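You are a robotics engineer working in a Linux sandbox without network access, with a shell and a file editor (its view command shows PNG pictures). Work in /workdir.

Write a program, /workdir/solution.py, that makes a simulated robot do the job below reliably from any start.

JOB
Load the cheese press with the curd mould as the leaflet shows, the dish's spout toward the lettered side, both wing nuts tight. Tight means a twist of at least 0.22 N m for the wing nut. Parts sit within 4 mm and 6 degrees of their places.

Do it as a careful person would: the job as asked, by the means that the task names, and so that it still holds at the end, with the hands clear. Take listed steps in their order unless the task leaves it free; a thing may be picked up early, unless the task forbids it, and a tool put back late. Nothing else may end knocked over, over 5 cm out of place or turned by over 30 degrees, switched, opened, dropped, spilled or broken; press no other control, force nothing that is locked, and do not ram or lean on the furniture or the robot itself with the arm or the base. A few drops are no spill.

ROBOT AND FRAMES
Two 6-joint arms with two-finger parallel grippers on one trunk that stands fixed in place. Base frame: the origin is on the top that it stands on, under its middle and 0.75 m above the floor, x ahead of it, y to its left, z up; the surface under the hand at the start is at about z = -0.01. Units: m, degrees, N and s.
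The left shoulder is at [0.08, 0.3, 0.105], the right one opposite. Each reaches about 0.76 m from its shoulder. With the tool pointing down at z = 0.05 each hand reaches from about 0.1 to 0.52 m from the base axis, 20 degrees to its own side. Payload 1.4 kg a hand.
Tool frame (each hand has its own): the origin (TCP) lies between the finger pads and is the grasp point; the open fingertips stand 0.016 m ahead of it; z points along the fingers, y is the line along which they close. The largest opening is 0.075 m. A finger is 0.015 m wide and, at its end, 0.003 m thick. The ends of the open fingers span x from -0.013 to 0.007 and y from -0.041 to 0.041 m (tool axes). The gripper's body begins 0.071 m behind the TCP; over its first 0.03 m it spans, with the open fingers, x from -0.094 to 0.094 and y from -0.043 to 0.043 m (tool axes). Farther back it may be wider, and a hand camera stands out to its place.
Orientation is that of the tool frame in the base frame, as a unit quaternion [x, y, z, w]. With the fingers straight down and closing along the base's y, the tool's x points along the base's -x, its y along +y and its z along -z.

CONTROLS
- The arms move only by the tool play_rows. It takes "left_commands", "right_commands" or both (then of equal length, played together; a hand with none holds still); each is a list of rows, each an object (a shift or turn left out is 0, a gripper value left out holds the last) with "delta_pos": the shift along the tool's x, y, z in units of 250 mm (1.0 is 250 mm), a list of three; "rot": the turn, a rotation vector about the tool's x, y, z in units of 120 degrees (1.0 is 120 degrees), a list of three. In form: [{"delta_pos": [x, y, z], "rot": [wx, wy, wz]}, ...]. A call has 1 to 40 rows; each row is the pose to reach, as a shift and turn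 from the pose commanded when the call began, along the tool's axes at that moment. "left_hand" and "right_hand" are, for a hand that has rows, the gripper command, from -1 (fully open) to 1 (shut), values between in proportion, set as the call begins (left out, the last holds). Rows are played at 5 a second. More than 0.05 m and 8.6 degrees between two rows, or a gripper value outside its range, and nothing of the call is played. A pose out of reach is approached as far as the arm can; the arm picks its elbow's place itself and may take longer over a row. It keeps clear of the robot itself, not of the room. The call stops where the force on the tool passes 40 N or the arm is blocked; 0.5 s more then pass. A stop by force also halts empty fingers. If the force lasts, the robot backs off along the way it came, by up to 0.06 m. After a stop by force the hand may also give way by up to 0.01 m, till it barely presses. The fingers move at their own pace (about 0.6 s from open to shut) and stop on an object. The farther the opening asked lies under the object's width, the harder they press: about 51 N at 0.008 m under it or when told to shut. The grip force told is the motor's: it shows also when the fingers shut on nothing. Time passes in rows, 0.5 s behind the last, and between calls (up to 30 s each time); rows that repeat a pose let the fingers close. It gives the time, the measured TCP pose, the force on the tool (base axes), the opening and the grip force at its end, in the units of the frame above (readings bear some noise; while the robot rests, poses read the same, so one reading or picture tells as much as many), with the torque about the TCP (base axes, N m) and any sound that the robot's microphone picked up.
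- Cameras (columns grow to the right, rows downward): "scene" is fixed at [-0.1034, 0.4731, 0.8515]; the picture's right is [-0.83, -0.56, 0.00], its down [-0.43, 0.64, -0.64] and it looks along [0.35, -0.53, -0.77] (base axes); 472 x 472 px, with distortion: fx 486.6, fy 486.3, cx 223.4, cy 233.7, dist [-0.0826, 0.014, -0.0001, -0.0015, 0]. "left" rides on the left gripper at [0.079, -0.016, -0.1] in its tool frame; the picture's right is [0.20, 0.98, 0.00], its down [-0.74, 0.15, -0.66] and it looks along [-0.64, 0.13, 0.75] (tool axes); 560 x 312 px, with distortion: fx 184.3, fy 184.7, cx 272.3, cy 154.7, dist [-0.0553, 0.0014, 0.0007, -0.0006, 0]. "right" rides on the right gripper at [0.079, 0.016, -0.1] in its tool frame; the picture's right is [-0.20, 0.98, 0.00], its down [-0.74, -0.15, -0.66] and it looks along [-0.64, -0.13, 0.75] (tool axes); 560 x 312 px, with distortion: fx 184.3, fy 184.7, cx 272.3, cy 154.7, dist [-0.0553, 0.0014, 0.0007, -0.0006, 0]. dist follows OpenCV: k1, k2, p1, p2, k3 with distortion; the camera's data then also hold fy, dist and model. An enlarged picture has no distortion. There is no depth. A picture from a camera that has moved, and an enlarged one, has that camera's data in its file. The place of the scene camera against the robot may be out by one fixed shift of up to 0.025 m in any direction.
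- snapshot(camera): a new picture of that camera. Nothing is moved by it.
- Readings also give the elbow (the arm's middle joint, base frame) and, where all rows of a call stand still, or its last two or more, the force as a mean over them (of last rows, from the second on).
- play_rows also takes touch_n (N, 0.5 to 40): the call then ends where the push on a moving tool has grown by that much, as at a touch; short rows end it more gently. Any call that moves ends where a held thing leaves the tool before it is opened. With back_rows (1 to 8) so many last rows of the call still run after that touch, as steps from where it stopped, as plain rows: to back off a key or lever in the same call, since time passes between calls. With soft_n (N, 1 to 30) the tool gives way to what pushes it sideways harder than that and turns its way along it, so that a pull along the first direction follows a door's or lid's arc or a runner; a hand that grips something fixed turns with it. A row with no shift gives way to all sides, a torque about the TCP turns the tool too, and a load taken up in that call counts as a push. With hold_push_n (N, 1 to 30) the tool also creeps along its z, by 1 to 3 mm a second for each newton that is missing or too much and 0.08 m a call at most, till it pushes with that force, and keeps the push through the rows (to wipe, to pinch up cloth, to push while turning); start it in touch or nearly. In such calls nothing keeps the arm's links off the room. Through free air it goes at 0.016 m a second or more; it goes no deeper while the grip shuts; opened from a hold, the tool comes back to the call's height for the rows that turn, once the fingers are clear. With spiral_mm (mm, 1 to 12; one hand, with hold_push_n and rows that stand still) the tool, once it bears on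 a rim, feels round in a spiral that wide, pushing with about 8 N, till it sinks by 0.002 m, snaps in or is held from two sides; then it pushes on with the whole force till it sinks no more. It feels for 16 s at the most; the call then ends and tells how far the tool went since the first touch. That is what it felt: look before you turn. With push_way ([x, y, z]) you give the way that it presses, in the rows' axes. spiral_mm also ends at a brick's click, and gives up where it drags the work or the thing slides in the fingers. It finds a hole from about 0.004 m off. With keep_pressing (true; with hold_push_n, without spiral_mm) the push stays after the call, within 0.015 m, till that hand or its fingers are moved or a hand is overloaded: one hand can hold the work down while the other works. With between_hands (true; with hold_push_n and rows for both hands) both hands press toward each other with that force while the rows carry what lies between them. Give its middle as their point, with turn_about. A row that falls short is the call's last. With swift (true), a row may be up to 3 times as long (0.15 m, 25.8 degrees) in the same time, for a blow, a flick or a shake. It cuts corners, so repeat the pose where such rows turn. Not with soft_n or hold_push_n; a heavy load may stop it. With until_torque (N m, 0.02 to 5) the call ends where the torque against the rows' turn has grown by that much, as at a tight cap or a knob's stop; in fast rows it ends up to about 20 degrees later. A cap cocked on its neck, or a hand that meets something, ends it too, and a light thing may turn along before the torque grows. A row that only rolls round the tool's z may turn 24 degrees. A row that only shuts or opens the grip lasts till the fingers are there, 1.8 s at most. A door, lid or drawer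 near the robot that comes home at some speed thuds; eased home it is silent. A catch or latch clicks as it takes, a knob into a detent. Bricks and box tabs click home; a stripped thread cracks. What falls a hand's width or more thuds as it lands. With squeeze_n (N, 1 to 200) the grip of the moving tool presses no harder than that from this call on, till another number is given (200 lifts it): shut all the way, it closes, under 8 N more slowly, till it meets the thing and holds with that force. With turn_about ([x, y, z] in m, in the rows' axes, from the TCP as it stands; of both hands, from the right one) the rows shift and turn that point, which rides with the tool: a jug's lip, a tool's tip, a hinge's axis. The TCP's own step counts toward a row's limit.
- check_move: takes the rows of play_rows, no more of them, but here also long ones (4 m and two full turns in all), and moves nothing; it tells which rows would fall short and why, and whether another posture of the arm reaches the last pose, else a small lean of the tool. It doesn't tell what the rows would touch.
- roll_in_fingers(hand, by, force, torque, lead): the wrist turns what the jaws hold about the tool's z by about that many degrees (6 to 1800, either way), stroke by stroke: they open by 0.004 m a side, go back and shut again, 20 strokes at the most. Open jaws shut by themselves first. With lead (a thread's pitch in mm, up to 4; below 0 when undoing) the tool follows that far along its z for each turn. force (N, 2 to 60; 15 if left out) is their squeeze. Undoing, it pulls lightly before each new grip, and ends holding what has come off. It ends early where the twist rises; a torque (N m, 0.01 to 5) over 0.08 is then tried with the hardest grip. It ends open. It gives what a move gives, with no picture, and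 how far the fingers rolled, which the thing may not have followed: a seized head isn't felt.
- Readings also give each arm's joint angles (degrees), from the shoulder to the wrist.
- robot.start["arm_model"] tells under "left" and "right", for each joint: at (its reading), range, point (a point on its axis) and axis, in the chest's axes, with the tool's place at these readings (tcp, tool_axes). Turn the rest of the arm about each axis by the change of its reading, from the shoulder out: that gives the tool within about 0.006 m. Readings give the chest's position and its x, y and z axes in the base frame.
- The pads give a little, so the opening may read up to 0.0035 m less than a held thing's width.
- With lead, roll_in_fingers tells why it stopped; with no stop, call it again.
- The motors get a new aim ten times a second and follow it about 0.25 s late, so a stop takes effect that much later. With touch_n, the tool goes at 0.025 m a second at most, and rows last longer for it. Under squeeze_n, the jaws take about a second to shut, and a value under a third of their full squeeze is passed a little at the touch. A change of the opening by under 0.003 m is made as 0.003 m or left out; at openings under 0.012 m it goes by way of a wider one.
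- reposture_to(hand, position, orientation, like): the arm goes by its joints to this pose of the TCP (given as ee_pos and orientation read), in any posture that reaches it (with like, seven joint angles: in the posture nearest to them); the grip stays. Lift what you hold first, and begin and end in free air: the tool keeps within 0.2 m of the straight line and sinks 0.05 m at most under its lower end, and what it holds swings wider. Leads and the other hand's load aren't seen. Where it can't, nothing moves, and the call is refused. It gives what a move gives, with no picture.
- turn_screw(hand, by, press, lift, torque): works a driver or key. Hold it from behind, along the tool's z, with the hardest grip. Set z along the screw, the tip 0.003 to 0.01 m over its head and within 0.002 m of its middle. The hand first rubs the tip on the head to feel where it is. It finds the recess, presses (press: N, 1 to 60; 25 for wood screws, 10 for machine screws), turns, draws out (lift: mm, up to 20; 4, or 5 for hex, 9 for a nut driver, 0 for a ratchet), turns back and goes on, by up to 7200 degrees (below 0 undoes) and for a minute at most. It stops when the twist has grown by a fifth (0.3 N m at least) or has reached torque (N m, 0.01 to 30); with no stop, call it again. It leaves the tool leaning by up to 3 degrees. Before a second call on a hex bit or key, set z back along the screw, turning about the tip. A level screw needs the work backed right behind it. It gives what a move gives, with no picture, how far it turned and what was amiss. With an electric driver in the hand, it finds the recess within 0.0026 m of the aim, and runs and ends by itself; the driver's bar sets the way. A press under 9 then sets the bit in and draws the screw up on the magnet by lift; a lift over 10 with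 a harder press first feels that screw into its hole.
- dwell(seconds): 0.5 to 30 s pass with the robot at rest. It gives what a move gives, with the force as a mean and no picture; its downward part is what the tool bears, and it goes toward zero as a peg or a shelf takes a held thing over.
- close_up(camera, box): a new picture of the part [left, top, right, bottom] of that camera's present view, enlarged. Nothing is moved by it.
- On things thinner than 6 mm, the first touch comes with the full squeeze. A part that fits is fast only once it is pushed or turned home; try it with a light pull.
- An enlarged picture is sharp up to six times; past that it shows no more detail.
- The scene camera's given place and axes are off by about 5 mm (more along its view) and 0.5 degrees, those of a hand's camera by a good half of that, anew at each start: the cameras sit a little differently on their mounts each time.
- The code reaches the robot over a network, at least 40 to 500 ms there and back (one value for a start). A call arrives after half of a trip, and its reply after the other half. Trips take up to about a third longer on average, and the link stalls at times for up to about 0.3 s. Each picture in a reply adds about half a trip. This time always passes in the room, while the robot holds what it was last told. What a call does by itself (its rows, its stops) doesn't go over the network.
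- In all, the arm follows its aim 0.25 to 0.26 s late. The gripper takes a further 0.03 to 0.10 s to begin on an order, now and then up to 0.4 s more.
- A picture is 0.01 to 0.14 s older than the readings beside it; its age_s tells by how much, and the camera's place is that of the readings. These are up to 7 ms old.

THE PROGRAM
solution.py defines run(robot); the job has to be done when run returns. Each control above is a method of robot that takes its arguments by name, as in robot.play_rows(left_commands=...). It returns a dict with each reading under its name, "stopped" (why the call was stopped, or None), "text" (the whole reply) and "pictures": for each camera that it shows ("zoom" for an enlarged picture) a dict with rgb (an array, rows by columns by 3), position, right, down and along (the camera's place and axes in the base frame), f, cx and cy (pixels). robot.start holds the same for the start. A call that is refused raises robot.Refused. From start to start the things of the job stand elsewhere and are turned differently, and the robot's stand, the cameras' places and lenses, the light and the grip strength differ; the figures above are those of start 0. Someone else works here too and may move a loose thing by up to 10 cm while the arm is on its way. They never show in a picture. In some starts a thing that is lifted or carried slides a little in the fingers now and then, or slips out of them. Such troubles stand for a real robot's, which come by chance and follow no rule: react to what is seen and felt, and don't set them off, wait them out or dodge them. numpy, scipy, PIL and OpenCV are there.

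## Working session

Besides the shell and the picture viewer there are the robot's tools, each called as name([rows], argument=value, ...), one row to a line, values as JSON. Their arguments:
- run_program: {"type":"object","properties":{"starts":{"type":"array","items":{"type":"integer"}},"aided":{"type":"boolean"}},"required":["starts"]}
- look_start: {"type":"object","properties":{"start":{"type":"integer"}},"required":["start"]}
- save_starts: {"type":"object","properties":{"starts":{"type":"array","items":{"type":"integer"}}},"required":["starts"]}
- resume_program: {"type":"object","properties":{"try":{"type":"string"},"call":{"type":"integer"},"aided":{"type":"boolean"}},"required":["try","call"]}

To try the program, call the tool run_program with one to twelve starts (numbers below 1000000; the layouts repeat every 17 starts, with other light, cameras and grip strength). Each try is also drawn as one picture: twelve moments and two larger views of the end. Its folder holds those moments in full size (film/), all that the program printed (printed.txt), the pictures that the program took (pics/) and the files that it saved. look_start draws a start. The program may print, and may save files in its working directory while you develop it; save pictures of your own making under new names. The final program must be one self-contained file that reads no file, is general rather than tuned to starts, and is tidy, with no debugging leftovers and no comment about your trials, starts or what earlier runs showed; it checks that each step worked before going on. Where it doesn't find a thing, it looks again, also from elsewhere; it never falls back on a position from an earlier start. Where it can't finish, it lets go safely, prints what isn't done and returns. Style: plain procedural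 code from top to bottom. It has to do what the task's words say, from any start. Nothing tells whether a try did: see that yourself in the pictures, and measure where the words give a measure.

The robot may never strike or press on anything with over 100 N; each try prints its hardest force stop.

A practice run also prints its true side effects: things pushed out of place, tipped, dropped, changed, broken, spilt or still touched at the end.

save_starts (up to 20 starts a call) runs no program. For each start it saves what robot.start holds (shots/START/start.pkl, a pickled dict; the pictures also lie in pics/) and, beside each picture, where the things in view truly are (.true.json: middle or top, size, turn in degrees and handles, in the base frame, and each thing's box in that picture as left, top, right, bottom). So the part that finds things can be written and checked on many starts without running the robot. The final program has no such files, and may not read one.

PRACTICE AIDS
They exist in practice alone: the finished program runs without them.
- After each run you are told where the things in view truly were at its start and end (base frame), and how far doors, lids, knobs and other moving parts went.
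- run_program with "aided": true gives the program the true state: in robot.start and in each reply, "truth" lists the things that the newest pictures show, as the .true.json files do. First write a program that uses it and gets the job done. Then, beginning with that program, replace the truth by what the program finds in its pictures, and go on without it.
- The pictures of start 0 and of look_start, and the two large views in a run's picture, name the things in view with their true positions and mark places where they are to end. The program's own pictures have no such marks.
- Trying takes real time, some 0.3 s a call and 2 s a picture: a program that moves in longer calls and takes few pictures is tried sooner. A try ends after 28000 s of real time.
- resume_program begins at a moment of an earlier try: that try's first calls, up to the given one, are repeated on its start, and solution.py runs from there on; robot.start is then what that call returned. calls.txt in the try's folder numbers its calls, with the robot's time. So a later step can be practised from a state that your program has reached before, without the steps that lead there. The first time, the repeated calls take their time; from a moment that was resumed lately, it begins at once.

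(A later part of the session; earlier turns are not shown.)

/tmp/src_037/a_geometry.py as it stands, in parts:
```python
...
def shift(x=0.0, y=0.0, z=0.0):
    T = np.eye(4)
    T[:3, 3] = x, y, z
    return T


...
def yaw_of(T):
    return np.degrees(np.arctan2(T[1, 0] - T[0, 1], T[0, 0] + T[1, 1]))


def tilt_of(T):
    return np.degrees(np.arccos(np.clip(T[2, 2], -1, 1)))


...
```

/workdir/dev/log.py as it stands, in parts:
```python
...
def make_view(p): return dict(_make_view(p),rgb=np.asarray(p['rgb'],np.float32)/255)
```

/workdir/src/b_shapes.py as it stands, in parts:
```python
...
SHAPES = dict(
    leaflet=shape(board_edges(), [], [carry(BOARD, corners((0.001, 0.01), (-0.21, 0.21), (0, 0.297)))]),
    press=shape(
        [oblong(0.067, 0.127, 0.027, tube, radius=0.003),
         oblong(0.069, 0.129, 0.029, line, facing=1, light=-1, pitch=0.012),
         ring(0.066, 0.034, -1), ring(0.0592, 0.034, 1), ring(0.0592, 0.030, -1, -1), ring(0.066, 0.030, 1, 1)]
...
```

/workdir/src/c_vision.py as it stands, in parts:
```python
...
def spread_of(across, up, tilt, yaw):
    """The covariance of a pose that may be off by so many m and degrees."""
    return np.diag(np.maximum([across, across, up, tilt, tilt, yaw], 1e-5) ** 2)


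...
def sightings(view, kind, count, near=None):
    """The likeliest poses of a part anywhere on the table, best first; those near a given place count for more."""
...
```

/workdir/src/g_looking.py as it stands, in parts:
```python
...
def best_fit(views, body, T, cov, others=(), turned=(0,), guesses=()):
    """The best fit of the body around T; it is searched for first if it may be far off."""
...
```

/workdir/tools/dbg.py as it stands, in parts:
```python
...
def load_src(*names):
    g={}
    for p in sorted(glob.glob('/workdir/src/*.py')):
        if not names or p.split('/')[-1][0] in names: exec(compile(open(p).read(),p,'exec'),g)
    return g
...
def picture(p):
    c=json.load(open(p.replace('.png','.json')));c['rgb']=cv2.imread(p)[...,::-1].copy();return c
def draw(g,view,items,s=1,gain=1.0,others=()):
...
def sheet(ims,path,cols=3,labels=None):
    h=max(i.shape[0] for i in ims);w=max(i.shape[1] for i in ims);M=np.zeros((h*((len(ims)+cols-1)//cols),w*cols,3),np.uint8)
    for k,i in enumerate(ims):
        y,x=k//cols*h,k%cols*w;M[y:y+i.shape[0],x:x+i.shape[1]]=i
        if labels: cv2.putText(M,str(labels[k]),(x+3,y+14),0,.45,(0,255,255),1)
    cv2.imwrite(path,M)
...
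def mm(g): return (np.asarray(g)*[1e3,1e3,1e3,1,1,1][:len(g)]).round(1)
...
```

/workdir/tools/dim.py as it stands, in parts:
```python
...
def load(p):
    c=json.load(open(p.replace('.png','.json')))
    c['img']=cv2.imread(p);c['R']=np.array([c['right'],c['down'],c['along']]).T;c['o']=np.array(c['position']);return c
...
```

run_program(starts=[61,62,63,64,65,66,67,68,69,70,71,72])

```text
start 61: the program ran to its end; ended at 1728 s after 628 calls; force stops 0; side effects: none; picture: runs/038_start61/film.png
truly, at the start (base frame, m): whey dish middle [0.211, 0.182, 0.003], turned 31.0 degrees; curd mould middle [0.435, 0.044, 0.033], turned 29.0 degrees; follower plate middle [0.094, -0.158, 0.007], turned -70.0 degrees; pressure block middle [0.201, -0.037, 0.018], turned -2.0 degrees; press bar middle [0.329, -0.345, 0.002], turned -83.0 degrees; wing nut middle [0.158, -0.314, 0.005], turned 110.0 degrees; wing nut middle [0.479, -0.12, 0.005], turned 137.0 degrees; cheese press leaflet middle [0.661, -0.038, 0.126], turned -98.0 degrees
truly, at the end (base frame, m): whey dish middle [0.284, -0.043, 0.031], turned -94.0 degrees; curd mould middle [0.298, -0.042, 0.064], turned 4.0 degrees; follower plate middle [0.299, -0.043, 0.092], turned 51.0 degrees; pressure block middle [0.299, -0.044, 0.111], turned 4.0 degrees; press bar middle [0.3, -0.043, 0.145], turned 86.0 degrees; wing nut middle [0.305, 0.051, 0.165], turned 94.0 degrees; wing nut middle [0.293, -0.139, 0.166], turned 45.0 degrees

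start 62: the program ran to its end; ended at 1680 s after 664 calls; force stops 0; side effects: none; picture: runs/038_start62/film.png
truly, at the start (base frame, m): whey dish middle [0.296, 0.28, 0.0], turned -126.0 degrees; curd mould middle [0.151, 0.051, 0.03], turned 113.0 degrees; follower plate middle [0.13, -0.117, 0.004], turned -88.0 degrees; pressure block middle [0.332, -0.166, 0.015], turned 48.0 degrees; press bar middle [0.465, -0.113, -0.001], turned 62.0 degrees; wing nut middle [0.208, -0.378, 0.002], turned -30.0 degrees; wing nut middle [0.265, -0.231, 0.002], turned 80.0 degrees; cheese press leaflet middle [0.662, 0.064, 0.123], turned -92.0 degrees
truly, at the end (base frame, m): whey dish middle [0.288, 0.024, 0.028], turned -90.0 degrees; curd mould middle [0.303, 0.024, 0.061], turned 103.0 degrees; follower plate middle [0.302, 0.023, 0.089], turned -87.0 degrees; pressure block middle [0.302, 0.023, 0.108], turned 59.0 degrees; press bar middle [0.303, 0.025, 0.142], turned 90.0 degrees; wing nut middle [0.304, 0.119, 0.163], turned -110.0 degrees; wing nut middle [0.303, -0.071, 0.163], turned -148.0 degrees

start 63: the program ran to its end; ended at 2309 s after 748 calls; force stops 0; side effects: none; picture: runs/038_start63/film.png
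truly, at the start (base frame, m): whey dish middle [0.257, 0.326, 0.005], turned -132.0 degrees; curd mould middle [0.432, 0.342, 0.035], turned -54.0 degrees; follower plate middle [0.221, -0.193, 0.009], turned 62.0 degrees; pressure block middle [0.469, -0.024, 0.02], turned -56.0 degrees; press bar middle [0.263, -0.34, 0.004], turned 14.0 degrees; wing nut middle [0.055, 0.079, 0.006], turned -120.0 degrees; wing nut middle [0.383, -0.253, 0.006], turned 179.0 degrees; cheese press leaflet middle [0.641, 0.103, 0.127], turned -94.0 degrees
truly, at the end (base frame, m): whey dish middle [0.281, 0.054, 0.033], turned -91.0 degrees; curd mould middle [0.296, 0.055, 0.066], turned -108.0 degrees; follower plate middle [0.296, 0.055, 0.094], turned 0.0 degrees; pressure block middle [0.295, 0.055, 0.113], turned -72.0 degrees; press bar middle [0.294, 0.054, 0.147], turned 89.0 degrees; wing nut middle [0.296, 0.15, 0.167], turned 124.0 degrees; wing nut middle [0.294, -0.04, 0.167], turned 71.0 degrees

start 64: the program ran to its end; ended at 1684 s after 621 calls; force stops 0; side effects: none; picture: runs/038_start64/film.png
truly, at the start (base frame, m): whey dish middle [0.331, 0.332, 0.003], turned -107.0 degrees; curd mould middle [0.161, 0.111, 0.033], turned -86.0 degrees; follower plate middle [0.465, 0.102, 0.007], turned 107.0 degrees; pressure block middle [0.43, -0.315, 0.018], turned -12.0 degrees; press bar middle [0.421, -0.119, 0.002], turned 95.0 degrees; wing nut middle [0.064, -0.147, 0.005], turned -165.0 degrees; wing nut middle [0.321, -0.222, 0.005], turned 47.0 degrees; cheese press leaflet middle [0.659, 0.11, 0.126], turned -89.0 degrees
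truly, at the end (base frame, m): whey dish middle [0.294, 0.036, 0.031], turned -88.0 degrees; curd mould middle [0.309, 0.038, 0.064], turned -178.0 degrees; follower plate middle [0.307, 0.037, 0.092], turned 131.0 degrees; pressure block middle [0.307, 0.037, 0.111], turned 91.0 degrees; press bar middle [0.307, 0.038, 0.145], turned 92.0 degrees; wing nut middle [0.306, 0.132, 0.165], turned -82.0 degrees; wing nut middle [0.311, -0.058, 0.166], turned -129.0 degrees

start 65: the program ran to its end; ended at 1611 s after 615 calls; force stops 0; side effects: none; picture: runs/038_start65/film.png
truly, at the start (base frame, m): whey dish middle [0.407, 0.375, 0.005], turned 44.0 degrees; curd mould middle [0.403, 0.202, 0.035], turned 90.0 degrees; follower plate middle [0.416, -0.012, 0.009], turned 60.0 degrees; pressure block middle [0.032, -0.123, 0.02], turned 11.0 degrees; press bar middle [0.255, -0.346, 0.004], turned -4.0 degrees; wing nut middle [0.193, -0.18, 0.007], turned -123.0 degrees; wing nut middle [0.392, -0.185, 0.007], turned 37.0 degrees; cheese press leaflet middle [0.624, -0.076, 0.128], turned -87.0 degrees
truly, at the end (base frame, m): whey dish middle [0.291, 0.013, 0.033], turned -92.0 degrees; curd mould middle [0.304, 0.013, 0.066], turned 61.0 degrees; follower plate middle [0.305, 0.012, 0.094], turned -73.0 degrees; pressure block middle [0.305, 0.012, 0.113], turned 30.0 degrees; press bar middle [0.305, 0.012, 0.147], turned 88.0 degrees; wing nut middle [0.308, 0.108, 0.168], turned 101.0 degrees; wing nut middle [0.302, -0.082, 0.168], turned -133.0 degrees

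start 66: the program ran to its end; ended at 2080 s after 711 calls; force stops 0; side effects: none; picture: runs/038_start66/film.png
truly, at the start (base frame, m): whey dish middle [0.283, 0.343, 0.004], turned -28.0 degrees; curd mould middle [0.448, 0.205, 0.034], turned -88.0 degrees; follower plate middle [0.473, -0.035, 0.008], turned -94.0 degrees; pressure block middle [0.174, -0.14, 0.019], turned -104.0 degrees; press bar middle [0.479, -0.296, 0.003], turned 93.0 degrees; wing nut middle [0.46, 0.102, 0.005], turned -112.0 degrees; wing nut middle [0.269, -0.125, 0.005], turned 44.0 degrees; cheese press leaflet middle [0.692, 0.096, 0.127], turned -90.0 degrees
truly, at the end (base frame, m): whey dish middle [0.311, 0.069, 0.032], turned -91.0 degrees; curd mould middle [0.326, 0.069, 0.065], turned -142.0 degrees; pressure block middle [0.327, 0.068, 0.112], turned -75.0 degrees; press bar middle [0.324, 0.07, 0.146], turned -91.0 degrees; wing nut middle [0.327, 0.165, 0.166], turned 108.0 degrees; wing nut middle [0.325, -0.025, 0.166], turned -109.0 degrees

start 67: the program ran to its end; ended at 954 s after 484 calls; force stops 0; side effects: none; picture: runs/038_start67/film.png
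truly, at the start (base frame, m): whey dish middle [0.235, 0.25, 0.007], turned 158.0 degrees; curd mould middle [0.464, 0.056, 0.037], turned 36.0 degrees; follower plate middle [0.442, -0.161, 0.011], turned 12.0 degrees; pressure block middle [0.135, 0.031, 0.022], turned 27.0 degrees; press bar middle [0.249, -0.243, 0.006], turned 167.0 degrees; wing nut middle [0.211, -0.008, 0.009], turned -73.0 degrees; cheese press leaflet middle [0.662, 0.053, 0.13], turned -87.0 degrees
truly, at the end (base frame, m): whey dish middle [0.286, 0.034, 0.035], turned -93.0 degrees; curd mould middle [0.533, 0.076, 0.039], turned -177.0 degrees; follower plate middle [0.442, -0.161, 0.011], turned 12.0 degrees; pressure block middle [0.135, 0.031, 0.022], turned 27.0 degrees; press bar middle [0.249, -0.243, 0.006], turned 167.0 degrees; wing nut middle [0.261, -0.151, 0.009], turned 7.0 degrees; wing nut middle [0.211, -0.008, 0.009], turned -73.0 degrees
Stopped, because the mould is nowhere to be seen. Not done: placing the mould, placing the follower, placing the block, placing the bar, placing the first nut, placing the second nut, tightening the nuts.

start 68: the program ran to its end; ended at 1529 s after 561 calls; force stops 0; side effects: none; picture: runs/038_start68/film.png
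truly, at the start (base frame, m): whey dish middle [0.312, 0.274, 0.0], turned -94.0 degrees; curd mould middle [0.341, 0.089, 0.03], turned -20.0 degrees; follower plate middle [0.294, -0.221, 0.004], turned -179.0 degrees; pressure block middle [0.182, -0.227, 0.015], turned 88.0 degrees; press bar middle [0.294, -0.397, -0.001], turned -66.0 degrees; wing nut middle [0.372, -0.166, 0.002], turned 91.0 degrees; wing nut middle [0.414, -0.288, 0.002], turned 56.0 degrees; cheese press leaflet middle [0.563, -0.078, 0.123], turned -85.0 degrees
truly, at the end (base frame, m): whey dish middle [0.207, 0.01, 0.028], turned -89.0 degrees; curd mould middle [0.222, 0.01, 0.061], turned -90.0 degrees; follower plate middle [0.221, 0.01, 0.089], turned 152.0 degrees; pressure block middle [0.222, 0.011, 0.108], turned -71.0 degrees; press bar middle [0.22, 0.011, 0.142], turned 90.0 degrees; wing nut middle [0.222, -0.085, 0.163], turned -124.0 degrees; wing nut middle [0.22, 0.105, 0.163], turned 161.0 degrees

start 69: the program ran to its end; ended at 54 s after 24 calls; force stops 0; side effects: none; picture: runs/038_start69/film.png
truly, at the start (base frame, m): whey dish middle [0.192, 0.458, 0.009], turned 132.0 degrees; curd mould middle [0.208, 0.275, 0.039], turned 108.0 degrees; follower plate middle [0.412, 0.059, 0.013], turned 13.0 degrees; pressure block middle [0.138, -0.126, 0.024], turned -136.0 degrees; press bar middle [0.431, -0.197, 0.008], turned 6.0 degrees; wing nut middle [0.443, 0.232, 0.011], turned -82.0 degrees; wing nut middle [0.606, -0.011, 0.011], turned -149.0 degrees; cheese press leaflet middle [0.653, 0.266, 0.132], turned -97.0 degrees
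truly, at the end (base frame, m): whey dish middle [0.192, 0.458, 0.009], turned 132.0 degrees; curd mould middle [0.208, 0.275, 0.039], turned 108.0 degrees; follower plate middle [0.412, 0.059, 0.013], turned 13.0 degrees; press bar middle [0.431, -0.197, 0.008], turned 6.0 degrees; wing nut middle [0.443, 0.232, 0.011], turned -82.0 degrees; wing nut middle [0.606, -0.011, 0.011], turned -149.0 degrees
Stopped, because the press is nowhere to be seen. Not done: placing the dish, placing the mould, placing the follower, placing the block, placing the bar, placing the first nut, placing the second nut, tightening the nuts.

start 70: the program ran to its end; ended at 1832 s after 631 calls; force stops 0; side effects: none; picture: runs/038_start70/film.png
truly, at the start (base frame, m): whey dish middle [0.216, 0.334, 0.005], turned 38.0 degrees; curd mould middle [0.416, 0.234, 0.035], turned 81.0 degrees; follower plate middle [0.491, -0.1, 0.009], turned 47.0 degrees; pressure block middle [0.347, -0.135, 0.02], turned -6.0 degrees; press bar middle [0.178, -0.189, 0.004], turned -65.0 degrees; wing nut middle [0.212, 0.042, 0.007], turned -51.0 degrees; wing nut middle [0.286, -0.21, 0.007], turned -45.0 degrees; cheese press leaflet middle [0.605, 0.216, 0.128], turned -78.0 degrees
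truly, at the end (base frame, m): whey dish middle [0.296, 0.092, 0.033], turned -83.0 degrees; curd mould middle [0.31, 0.094, 0.066], turned 35.0 degrees; follower plate middle [0.31, 0.094, 0.094], turned 44.0 degrees; pressure block middle [0.31, 0.094, 0.113], turned 1.0 degrees; press bar middle [0.311, 0.094, 0.147], turned -84.0 degrees; wing nut middle [0.301, 0.188, 0.167], turned -3.0 degrees; wing nut middle [0.322, -0.001, 0.168], turned 176.0 degrees

start 71: the program ran to its end; ended at 1329 s after 563 calls; force stops 0; side effects: none; picture: runs/038_start71/film.png
truly, at the start (base frame, m): whey dish middle [0.345, 0.063, 0.008], turned -79.0 degrees; curd mould middle [0.397, -0.259, 0.038], turned -1.0 degrees; follower plate middle [0.423, -0.554, 0.012], turned -107.0 degrees; pressure block middle [0.381, -0.451, 0.023], turned 60.0 degrees; press bar middle [0.029, -0.546, 0.007], turned -89.0 degrees; wing nut middle [0.367, -0.7, 0.01], turned 50.0 degrees; wing nut middle [0.182, -0.682, 0.01], turned 103.0 degrees
truly, at the end (base frame, m): whey dish middle [0.255, -0.288, 0.036], turned -89.0 degrees; curd mould middle [0.27, -0.288, 0.069], turned 48.0 degrees; follower plate middle [0.269, -0.288, 0.097], turned -105.0 degrees; pressure block middle [0.269, -0.287, 0.116], turned 141.0 degrees; press bar middle [0.269, -0.287, 0.15], turned 90.0 degrees; wing nut middle [0.27, -0.382, 0.171], turned -16.0 degrees; wing nut middle [0.269, -0.192, 0.171], turned 6.0 degrees

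start 72: the program ran to its end; ended at 1840 s after 660 calls; force stops 0; side effects: none; picture: runs/038_start72/film.png
truly, at the start (base frame, m): whey dish middle [0.278, 0.055, 0.007], turned -131.0 degrees; curd mould middle [0.167, -0.159, 0.037], turned -108.0 degrees; follower plate middle [0.471, -0.394, 0.011], turned 101.0 degrees; pressure block middle [0.163, -0.571, 0.022], turned 123.0 degrees; press bar middle [0.224, -0.468, 0.006], turned -5.0 degrees; wing nut middle [0.429, -0.191, 0.009], turned 112.0 degrees; wing nut middle [0.434, -0.576, 0.009], turned 146.0 degrees
truly, at the end (base frame, m): whey dish middle [0.313, -0.253, 0.035], turned -83.0 degrees; curd mould middle [0.328, -0.25, 0.068], turned -161.0 degrees; follower plate middle [0.327, -0.25, 0.096], turned 116.0 degrees; pressure block middle [0.326, -0.251, 0.115], turned -139.0 degrees; press bar middle [0.327, -0.253, 0.149], turned -84.0 degrees; wing nut middle [0.317, -0.157, 0.17], turned 150.0 degrees; wing nut middle [0.338, -0.346, 0.17], turned -19.0 degrees
```

View /workdir/runs/038_start67/film.png

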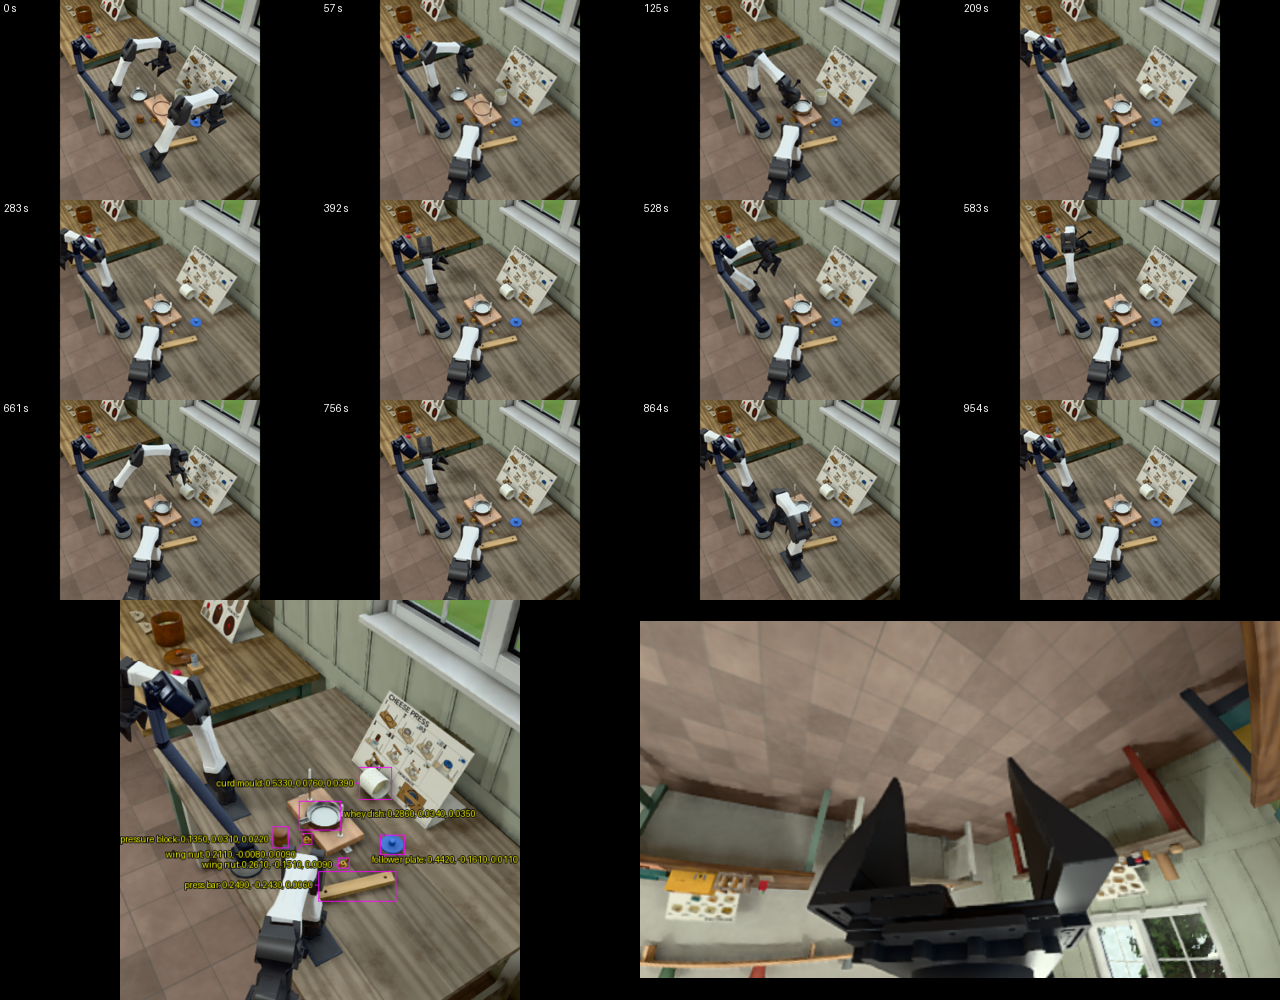

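```bash
cd /workdir; ls runs/038_start69 runs/038_start69/pics; cut -c1-150 runs/038_start69/calls.txt; ls runs/038_start67/pics | wc -l; cat tools/dbg.py
```

```text
runs/038_start69:
calls.txt
film
film.png
pics
printed.txt
solution.py

runs/038_start69/pics:
000_left.json
000_left.png
000_right.json
000_right.png
000_scene.json
000_scene.png
008_scene.json
008_scene.png
009_zoom.json
009_zoom.png
010_zoom.json
010_zoom.png
011_zoom.json
011_zoom.png
012_zoom.json
012_zoom.png
015_scene.json
015_scene.png
016_zoom.json
016_zoom.png
017_zoom.json
017_zoom.png
018_zoom.json
018_zoom.png
019_zoom.json
019_zoom.png
024_scene.json
024_scene.png
025_zoom.json
025_zoom.png
026_zoom.json
026_zoom.png
027_zoom.json
027_zoom.png
028_zoom.json
028_zoom.png
1 1.7 s play_rows
2 3.4 s play_rows
3 12.1 s play_rows
4 13.5 s play_rows
5 20.0 s play_rows
6 20.1 s snapshot
7 20.9 s close_up
8 21.4 s close_up
9 21.9 s close_up
10 22.4 s close_up
11 30.6 s play_rows
12 30.7 s snapshot
13 31.5 s close_up
14 31.9 s close_up
15 32.3 s close_up
16 32.7 s close_up
17 40.9 s play_rows
18 46.4 s play_rows
19 46.5 s snapshot
20 47.3 s close_up
21 47.8 s close_up
22 48.2 s close_up
23 48.7 s close_up
24 54.3 s play_rows
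614
import json,pickle,glob,sys
def load_src(*names):
    g={}
    for p in sorted(glob.glob('/workdir/src/*.py')):
        if not names or p.split('/')[-1][0] in names: exec(compile(open(p).read(),p,'exec'),g)
    return g
import numpy as np,cv2
np.set_printoptions(precision=4,suppress=True,linewidth=160)
def picture(p):
    c=json.load(open(p.replace('.png','.json')));c['rgb']=cv2.imread(p)[...,::-1].copy();return c
def draw(g,view,items,s=1,gain=1.0,others=()):
    im=np.clip(view['rgb'][...,::-1]*255*gain,0,255).astype(np.uint8)
    im=cv2.resize(im,None,fx=s,fy=s,interpolation=cv2.INTER_CUBIC)
    cols=[(0,0,255),(0,255,0),(255,255,0),(255,0,255),(0,255,255),(255,128,0),(0,128,255),(255,255,255)]
    for k,(b,T) in enumerate(items):
        b=g['SHAPES'][b] if isinstance(b,str) else b
        for p in (g['traced'](view,b,T,others)[1]+.5)*s-.5:
            x,y=int(round(p[0])),int(round(p[1]));im[y:y+(2 if s>1 else 1),x:x+2]=cols[k%8]
    return im
def sheet(ims,path,cols=3,labels=None):
    h=max(i.shape[0] for i in ims);w=max(i.shape[1] for i in ims);M=np.zeros((h*((len(ims)+cols-1)//cols),w*cols,3),np.uint8)
    for k,i in enumerate(ims):
        y,x=k//cols*h,k%cols*w;M[y:y+i.shape[0],x:x+i.shape[1]]=i
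        if labels: cv2.putText(M,str(labels[k]),(x+3,y+14),0,.45,(0,255,255),1)
    cv2.imwrite(path,M)
def truth(s):
    T={}
    for c in('scene','left','right'):
        for t in json.load(open(f'/workdir/shots/{s%17}/pics/000_{c}.true.json'))['things']: T[(t['name'],tuple(t['centre']))]=t
    return list(T.values())

def plot(series,title='',size=(320,260)):
    W,H=size;im=np.full((H,W,3),255,np.uint8)
    X=np.concatenate([s[0] for s in series]);Y=np.concatenate([s[1] for s in series])
    lo=np.array([X.min(),Y.min()]);hi=np.array([X.max(),Y.max()])+1e-9
    f=lambda x,y:(int(36+(x-lo[0])/(hi[0]-lo[0])*(W-44)),int(H-18-(y-lo[1])/(hi[1]-lo[1])*(H-34)))
    for a in(0,1):
        st=10**np.floor(np.log10((hi[a]-lo[a])/2));st*=2 if (hi[a]-lo[a])/st>10 else 1
        for v in np.arange(np.ceil(lo[a]/st),hi[a]/st)*st:
            p,q=(f(v,lo[1]),f(v,hi[1])) if a==0 else (f(lo[0],v),f(hi[0],v))
            cv2.line(im,p,q,(150,150,150) if abs(v)<1e-9 else (225,225,225));cv2.putText(im,'%g'%round(v,5),(p[0]-8,H-4) if a==0 else (1,p[1]+3),0,.32,(0,0,0))
    cols=[(0,0,220),(0,150,0),(220,0,0),(200,0,200),(0,150,200),(0,0,0)]
    for k,s in enumerate(series):
        P=[f(x,y) for x,y in zip(s[0],s[1])]
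        for p in P: cv2.circle(im,p,2,cols[k%6],-1)
        if len(s)>2: cv2.polylines(im,[np.array(P)],False,cols[k%6])
    cv2.putText(im,title,(40,11),0,.4,(0,0,0));return im

def views(path,only=None):
    V=pickle.load(open(path if path.endswith('pkl') else path+'/views.pkl','rb'))
    for k,d in enumerate(V):
        if only is not None and k not in only: continue
        v=d['view'];im=d.pop('rgb')
        if im.ndim<3: im=cv2.imdecode(im,1)
        v.setdefault('open',np.ones((1,1),np.float32))
        v['rgb']=im.astype(np.float32)/255
        v['lab']=cv2.GaussianBlur(cv2.cvtColor(v['rgb'],cv2.COLOR_RGB2LAB),(0,0),0.9)
    return V
def restore(g,d):
    g['THINGS'].clear();g['THINGS'].update(d['things']);g['ERRORS'].update(d['errors']);g['ARMS'].update(d['arms'])
KIND={'whey dish':'dish','curd mould':'mould','follower plate':'follower','pressure block':'block','press bar':'bar','wing nut':'nut','cheese press leaflet':'leaflet'}
EXTRA={12:[dict(name='wing nut',centre=[.055,.079,.006],yaw=-120)],16:[dict(name='wing nut',centre=[.261,-.151,.009],yaw=7)]}
def true_poses(g,s):
    out=[]
    for t in truth(s)+EXTRA.get(s%17,[]):
        k=KIND[t['name']];T=g['shift'](*t['centre'][:2])@g['turn'](z=t['yaw']-(90 if k in('dish','bar') else 0))
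        if k=='dish': T=T@g['shift'](-.015)
        out.append((k,T))
    return out
def mm(g): return (np.asarray(g)*[1e3,1e3,1e3,1,1,1][:len(g)]).round(1)
def survey_run(s): return '/workdir/runs/%s_start%d'%('010' if s<9 else '011',s)
```

```bash
cd /workdir && awk '$2>140 && $2<215' runs/038_start67/calls.txt | tr '\n' ';' | sed 's/ s play_rows/p/g; s/ s close_up/c/g'; echo; ls runs/038_start67/pics/*.png | head -60 | xargs -n1 basename | tr '\n' ' '; python3 - <<'E'
import sys;sys.path.insert(0,'tools')
from dbg import *
r='runs/038_start69/pics/'
ims=[cv2.imread(r+n+'.png') for n in ('008_scene','015_scene','024_scene','009_zoom','016_zoom','025_zoom')]
sheet(ims,'/tmp/a.png',3)
print(open(r+'009_zoom.json').read()[:600])
E
```

```text
62 143.3p;63 143.5c;64 143.8c;65 149.5p;66 149.7c;67 150.0c;68 152.3p;69 152.7 s check_move;70 160.5p;71 160.7c;72 162.2p;73 162.3c;74 163.8p;75 164.0c;76 165.3p;77 167.0p;78 171.9p;79 176.8p;80 181.7p;81 181.9c;82 183.6p;83 186.0p;84 186.2c;85 189.8p;86 190.7 s reposture_to;87 191.6 s reposture_to;88 200.4p;89 209.1p;90 209.2 s snapshot;91 209.7c;92 210.1c;93 210.5c;94 212.4p;
000_left.png 000_right.png 000_scene.png 009_scene.png 010_zoom.png 011_scene.png 012_zoom.png 013_zoom.png 014_zoom.png 015_zoom.png 016_zoom.png 017_zoom.png 018_zoom.png 020_zoom.png 024_zoom.png 029_zoom.png 030_zoom.png 032_scene.png 033_zoom.png 037_zoom.png 038_zoom.png 041_zoom.png 046_zoom.png 048_zoom.png 052_zoom.png 058_zoom.png 059_zoom.png 064_zoom.png 065_zoom.png 070_zoom.png 071_zoom.png 076_zoom.png 077_zoom.png 080_zoom.png 081_zoom.png 083_zoom.png 084_zoom.png 090_zoom.png 092_zoom.png 094_zoom.png 102_zoom.png 105_zoom.png 113_scene.png 114_zoom.png 115_zoom.png 116_zoom.png 121_scene.png 122_zoom.png 123_zoom.png 124_zoom.png 125_left.png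 126_zoom.png 127_zoom.png 128_zoom.png 131_scene.png 132_zoom.png 133_zoom.png 134_zoom.png 135_left.png 136_zoom.png {"position": [-0.1442, 0.947, 0.3667], "right": [-0.846, -0.5332, 0.0], "down": [-0.1618, 0.2567, -0.9528], "along": [0.5081, -0.8061, -0.3035], "f": 1331.6, "cx": 292.0, "cy": 183.8, "age_s": 0.042}
```

View /tmp/a.png

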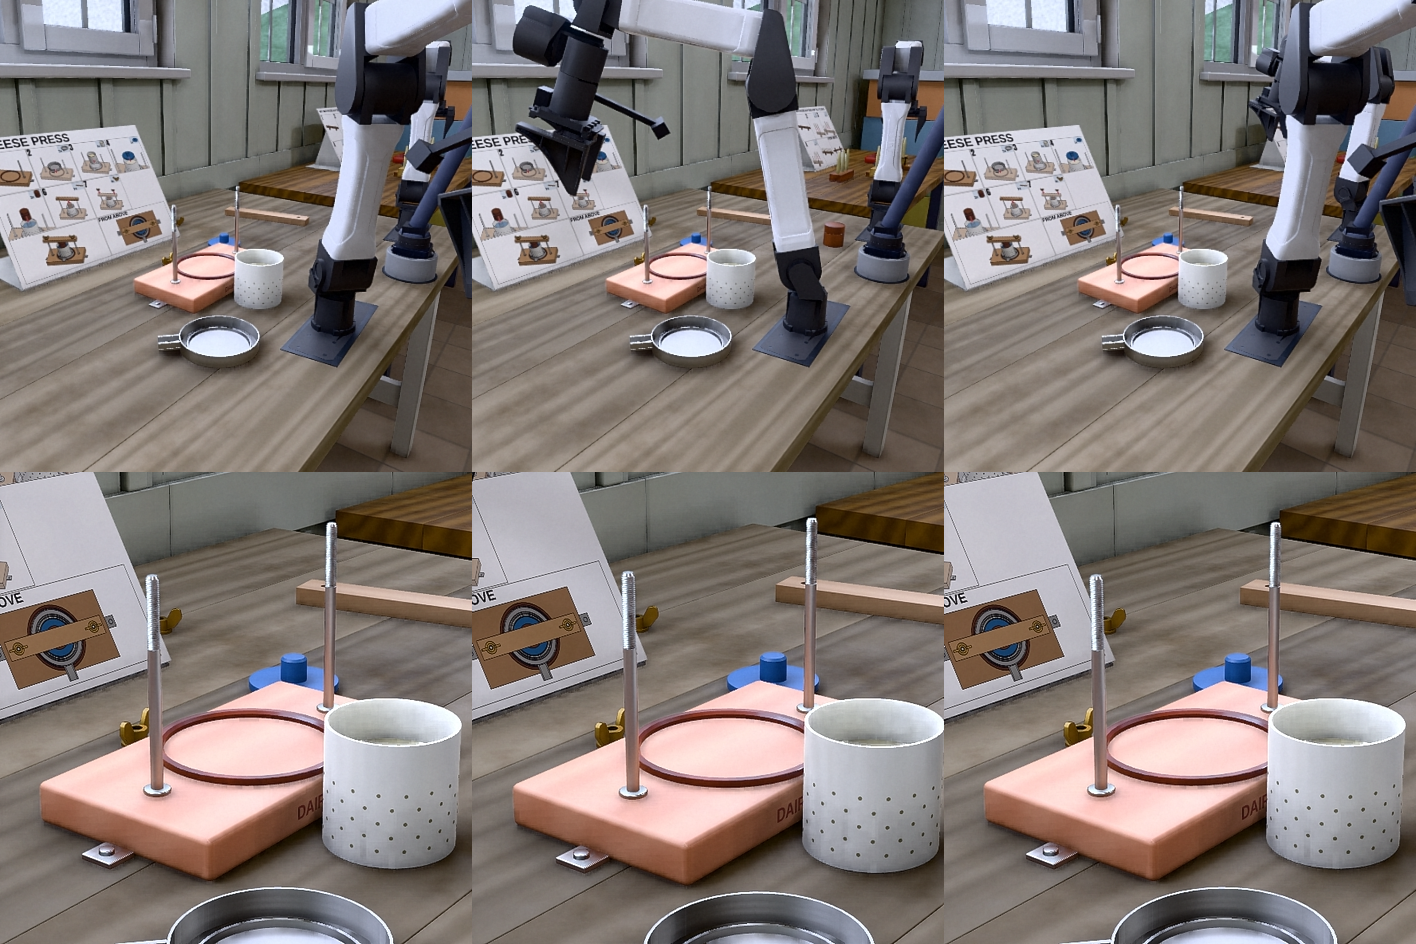

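```bash
cd /workdir && cat > tools/cams.py <<'E'
import glob,json,re,numpy as np,sys
C={}
for p in glob.glob('/workdir/runs/*/pics/000_scene.json')+glob.glob('/workdir/shots/*/pics/000_scene.json'):
    m=re.search(r'(?:start|shots/)(\d+)/',p)
    if m: C[int(m.group(1))]=json.load(open(p))
if __name__=='__main__':
  lim=float(sys.argv[1]) if len(sys.argv)>1 else 9
  print(len(C),'heights',np.sort([c['position'][2] for c in C.values()]).round(2)[::max(1,len(C)//40)])
  for s,c in sorted(C.items(),key=lambda x:x[1]['position'][2]):
    if c['position'][2]<lim: print(s,s%17,np.round(c['position'],2),np.round(c['along'],2),c['f'])
E
python3 tools/cams.py 0.7; python3 - <<'E'
import sys;sys.path.insert(0,'tools')
from dbg import *
r='runs/038_start67/pics/'
ims=[cv2.imread(r+n+'.png') for n in ('094_zoom','102_zoom','105_zoom','114_zoom')]
sheet(ims,'/tmp/a.png',2)
E
df -h /workdir | tail -1
```

```text
73 heights [0.37 0.52 0.64 0.68 0.77 0.77 0.78 0.79 0.79 0.79 0.79 0.81 0.82 0.82
 0.83 0.83 0.85 0.85 0.86 0.86 0.88 0.88 0.89 0.89 0.9  0.9  0.9  0.91
 0.91 0.92 0.92 0.93 0.94 0.94 0.96 0.97 0.98 0.99 1.01 1.02 1.02 1.03
 1.03 1.06 1.07 1.07 1.08 1.08 1.08 1.09 1.1  1.11 1.11 1.14 1.15 1.2
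 1.21 1.22 1.22 1.23 1.24 1.25 1.27 1.28 1.31 1.31 1.37 1.37 1.38 1.39
 1.41 1.44 1.44]
69 1 [-0.14  0.95  0.37] [ 0.51 -0.81 -0.3 ] 474.3
52 1 [-0.17  0.89  0.52] [ 0.53 -0.71 -0.47] 474.1
53 2 [-0.4   0.47  0.64] [ 0.66 -0.49 -0.57] 396.7
56 5 [-0.44 -0.42  0.68] [ 0.6   0.63 -0.49] 485.4
/dev/vda        252G   13G   69G  16% /
```

View /tmp/a.png

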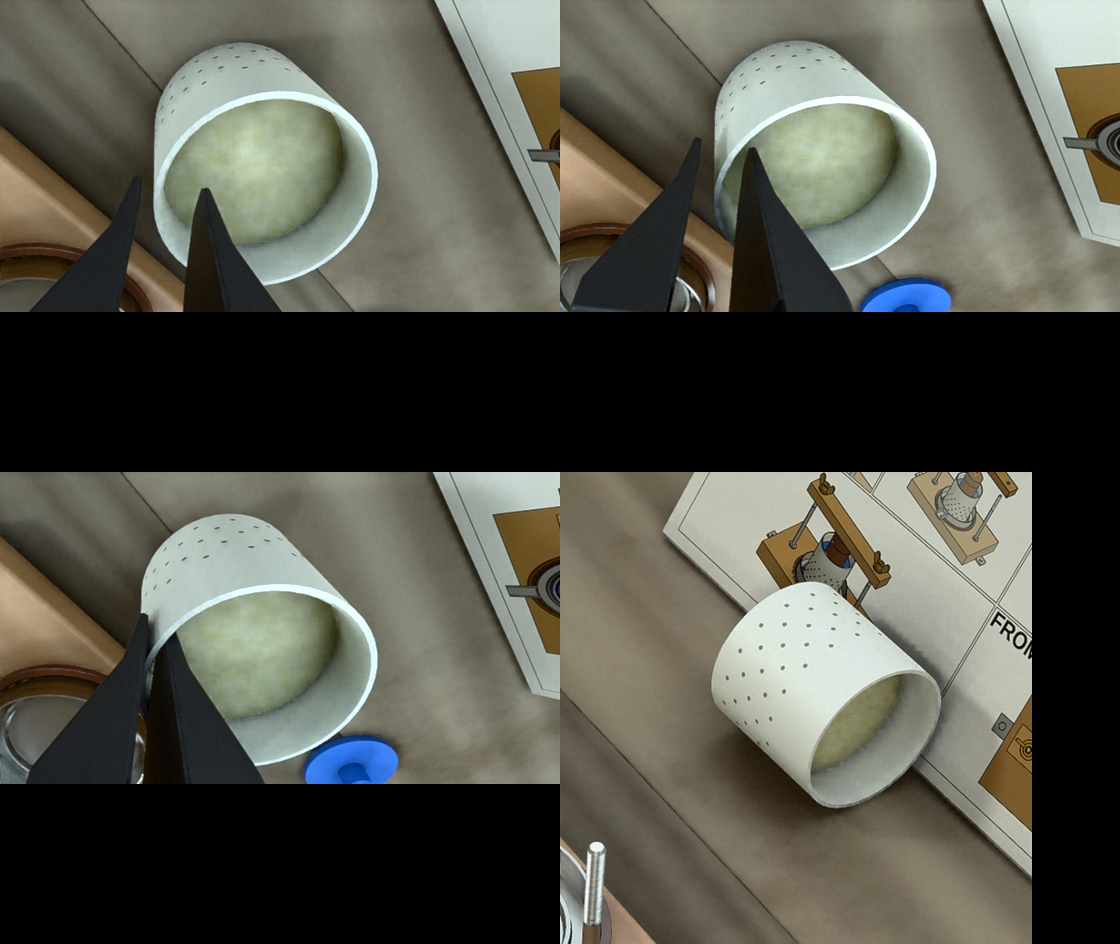

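save_starts(starts=[1000,1001,1002,1003,1004,1005,1006,1007,1008,1009,1010,1011,1012,1013,1014,1015,1016,1017,1018,1019])

```text
shots/1000: start.pkl, pics/000_scene.true.json, pics/000_right.true.json, pics/000_left.true.json
shots/1001: start.pkl, pics/000_scene.true.json, pics/000_right.true.json, pics/000_left.true.json
shots/1002: start.pkl, pics/000_scene.true.json, pics/000_right.true.json, pics/000_left.true.json
shots/1003: start.pkl, pics/000_scene.true.json, pics/000_right.true.json, pics/000_left.true.json
shots/1004: start.pkl, pics/000_scene.true.json, pics/000_right.true.json, pics/000_left.true.json
shots/1005: start.pkl, pics/000_scene.true.json, pics/000_right.true.json, pics/000_left.true.json
shots/1006: start.pkl, pics/000_scene.true.json, pics/000_right.true.json, pics/000_left.true.json
shots/1007: start.pkl, pics/000_scene.true.json, pics/000_right.true.json, pics/000_left.true.json
shots/1008: start.pkl, pics/000_scene.true.json, pics/000_right.true.json, pics/000_left.true.json
shots/1009: start.pkl, pics/000_scene.true.json, pics/000_right.true.json, pics/000_left.true.json
shots/1010: start.pkl, pics/000_scene.true.json, pics/000_right.true.json, pics/000_left.true.json
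shots/1011: start.pkl, pics/000_scene.true.json, pics/000_right.true.json, pics/000_left.true.json
shots/1012: start.pkl, pics/000_scene.true.json, pics/000_right.true.json, pics/000_left.true.json
shots/1013: start.pkl, pics/000_scene.true.json, pics/000_right.true.json, pics/000_left.true.json
shots/1014: start.pkl, pics/000_scene.true.json, pics/000_right.true.json, pics/000_left.true.json
shots/1015: start.pkl, pics/000_scene.true.json, pics/000_right.true.json, pics/000_left.true.json
shots/1016: start.pkl, pics/000_scene.true.json, pics/000_right.true.json, pics/000_left.true.json
shots/1017: start.pkl, pics/000_scene.true.json, pics/000_right.true.json, pics/000_left.true.json
shots/1018: start.pkl, pics/000_scene.true.json, pics/000_right.true.json, pics/000_left.true.json
shots/1019: start.pkl, pics/000_scene.true.json, pics/000_right.true.json, pics/000_left.true.json
```

```bash
cd /workdir && python3 tools/cams.py 0.72; cat > /tmp/t69.py <<'E'
import sys;sys.path.insert(0,'/workdir/tools')
from dbg import *
g=load_src();globals().update({k:v for k,v in g.items() if k not in('mm',)})
r='/workdir/runs/038_start69/pics/'
view=make_view(picture(r+'008_scene.png'));p=picture(r+'009_zoom.png');close=dict(make_view(p),rgb=p['rgb']/255)
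S=sightings(view,'press',4)
for T in S: print(mm(T[:3,3]),yaw_of(T))
T=S[0]
fit,share,_=best_fit([close],SHAPES['press'],T,spread_of(0.008,0.014,0.3,3),turned=(-2,0,2));print(share,mm(fit[:3,3]),yaw_of(fit),tilt_of(fit))
ims=[draw(g,close,[('press',T),('press',fit)],2)]
for z in (-.03,-.02,-.01,0,.01,.02,.03):
    s=T[:3,3]+(0,0,.03)-close['T'][:3,3];U=shift(*s/s[2]*z)@T
    f,share,_=best_fit([close],SHAPES['press'],U,spread_of(0.008,0.014,0.3,3),turned=(-2,0,2));print(z,share,mm(f[:3,3]),yaw_of(f),tilt_of(f))
sheet(ims,'/tmp/a.png',1)
E
python3 /tmp/t69.py
```

```text
93 heights [0.37 0.64 0.69 0.76 0.77 0.79 0.79 0.79 0.82 0.83 0.85 0.86 0.86 0.88
 0.89 0.9  0.9  0.91 0.91 0.92 0.93 0.94 0.96 0.97 0.99 1.01 1.02 1.03
 1.07 1.08 1.08 1.09 1.11 1.14 1.18 1.2  1.2  1.22 1.23 1.25 1.28 1.29
 1.31 1.37 1.39 1.41 1.44]
69 1 [-0.14  0.95  0.37] [ 0.51 -0.81 -0.3 ] 474.3
52 1 [-0.17  0.89  0.52] [ 0.53 -0.71 -0.47] 474.1
53 2 [-0.4   0.47  0.64] [ 0.66 -0.49 -0.57] 396.7
56 5 [-0.44 -0.42  0.68] [ 0.6   0.63 -0.49] 485.4
1012 9 [-0.47  0.51  0.69] [ 0.7  -0.45 -0.55] 488.9
[333. 247.   0.] -6.000000000000001
[357. 217.   0.] 38.0
[594. 340.   0.] -6.000000000000001
[600. 112.   0.] 50.0
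0.4402263305619551 [333.3 244.8   1. ] -3.687455137516875 0.5999861976125048
-0.03 0.3312405354865234 [363.  202.2 -19.6] -6.372768337843789 1.2750199286636785
-0.02 0.4155803242440813 [339.7 235.9  -3.3] -4.181256553049813 0.7862790678966518
-0.01 0.4405407837675115 [333.7 244.2   0.8] -3.71971862498541 0.6007022757463858
0 0.4402263305619551 [333.3 244.8   1. ] -3.687455137516875 0.5999861976125048
0.01 0.4388117475177877 [332.8 245.5   1.4] -3.6429899443723355 0.59849418763274
0.02 0.3784306224228882 [317.8 266.9  11.2] -2.366135042312895 0.9024248212861281
0.03 0.3384856921973348 [308.3 283.4  17.7] -3.120080458203787 0.5710030107643627
```

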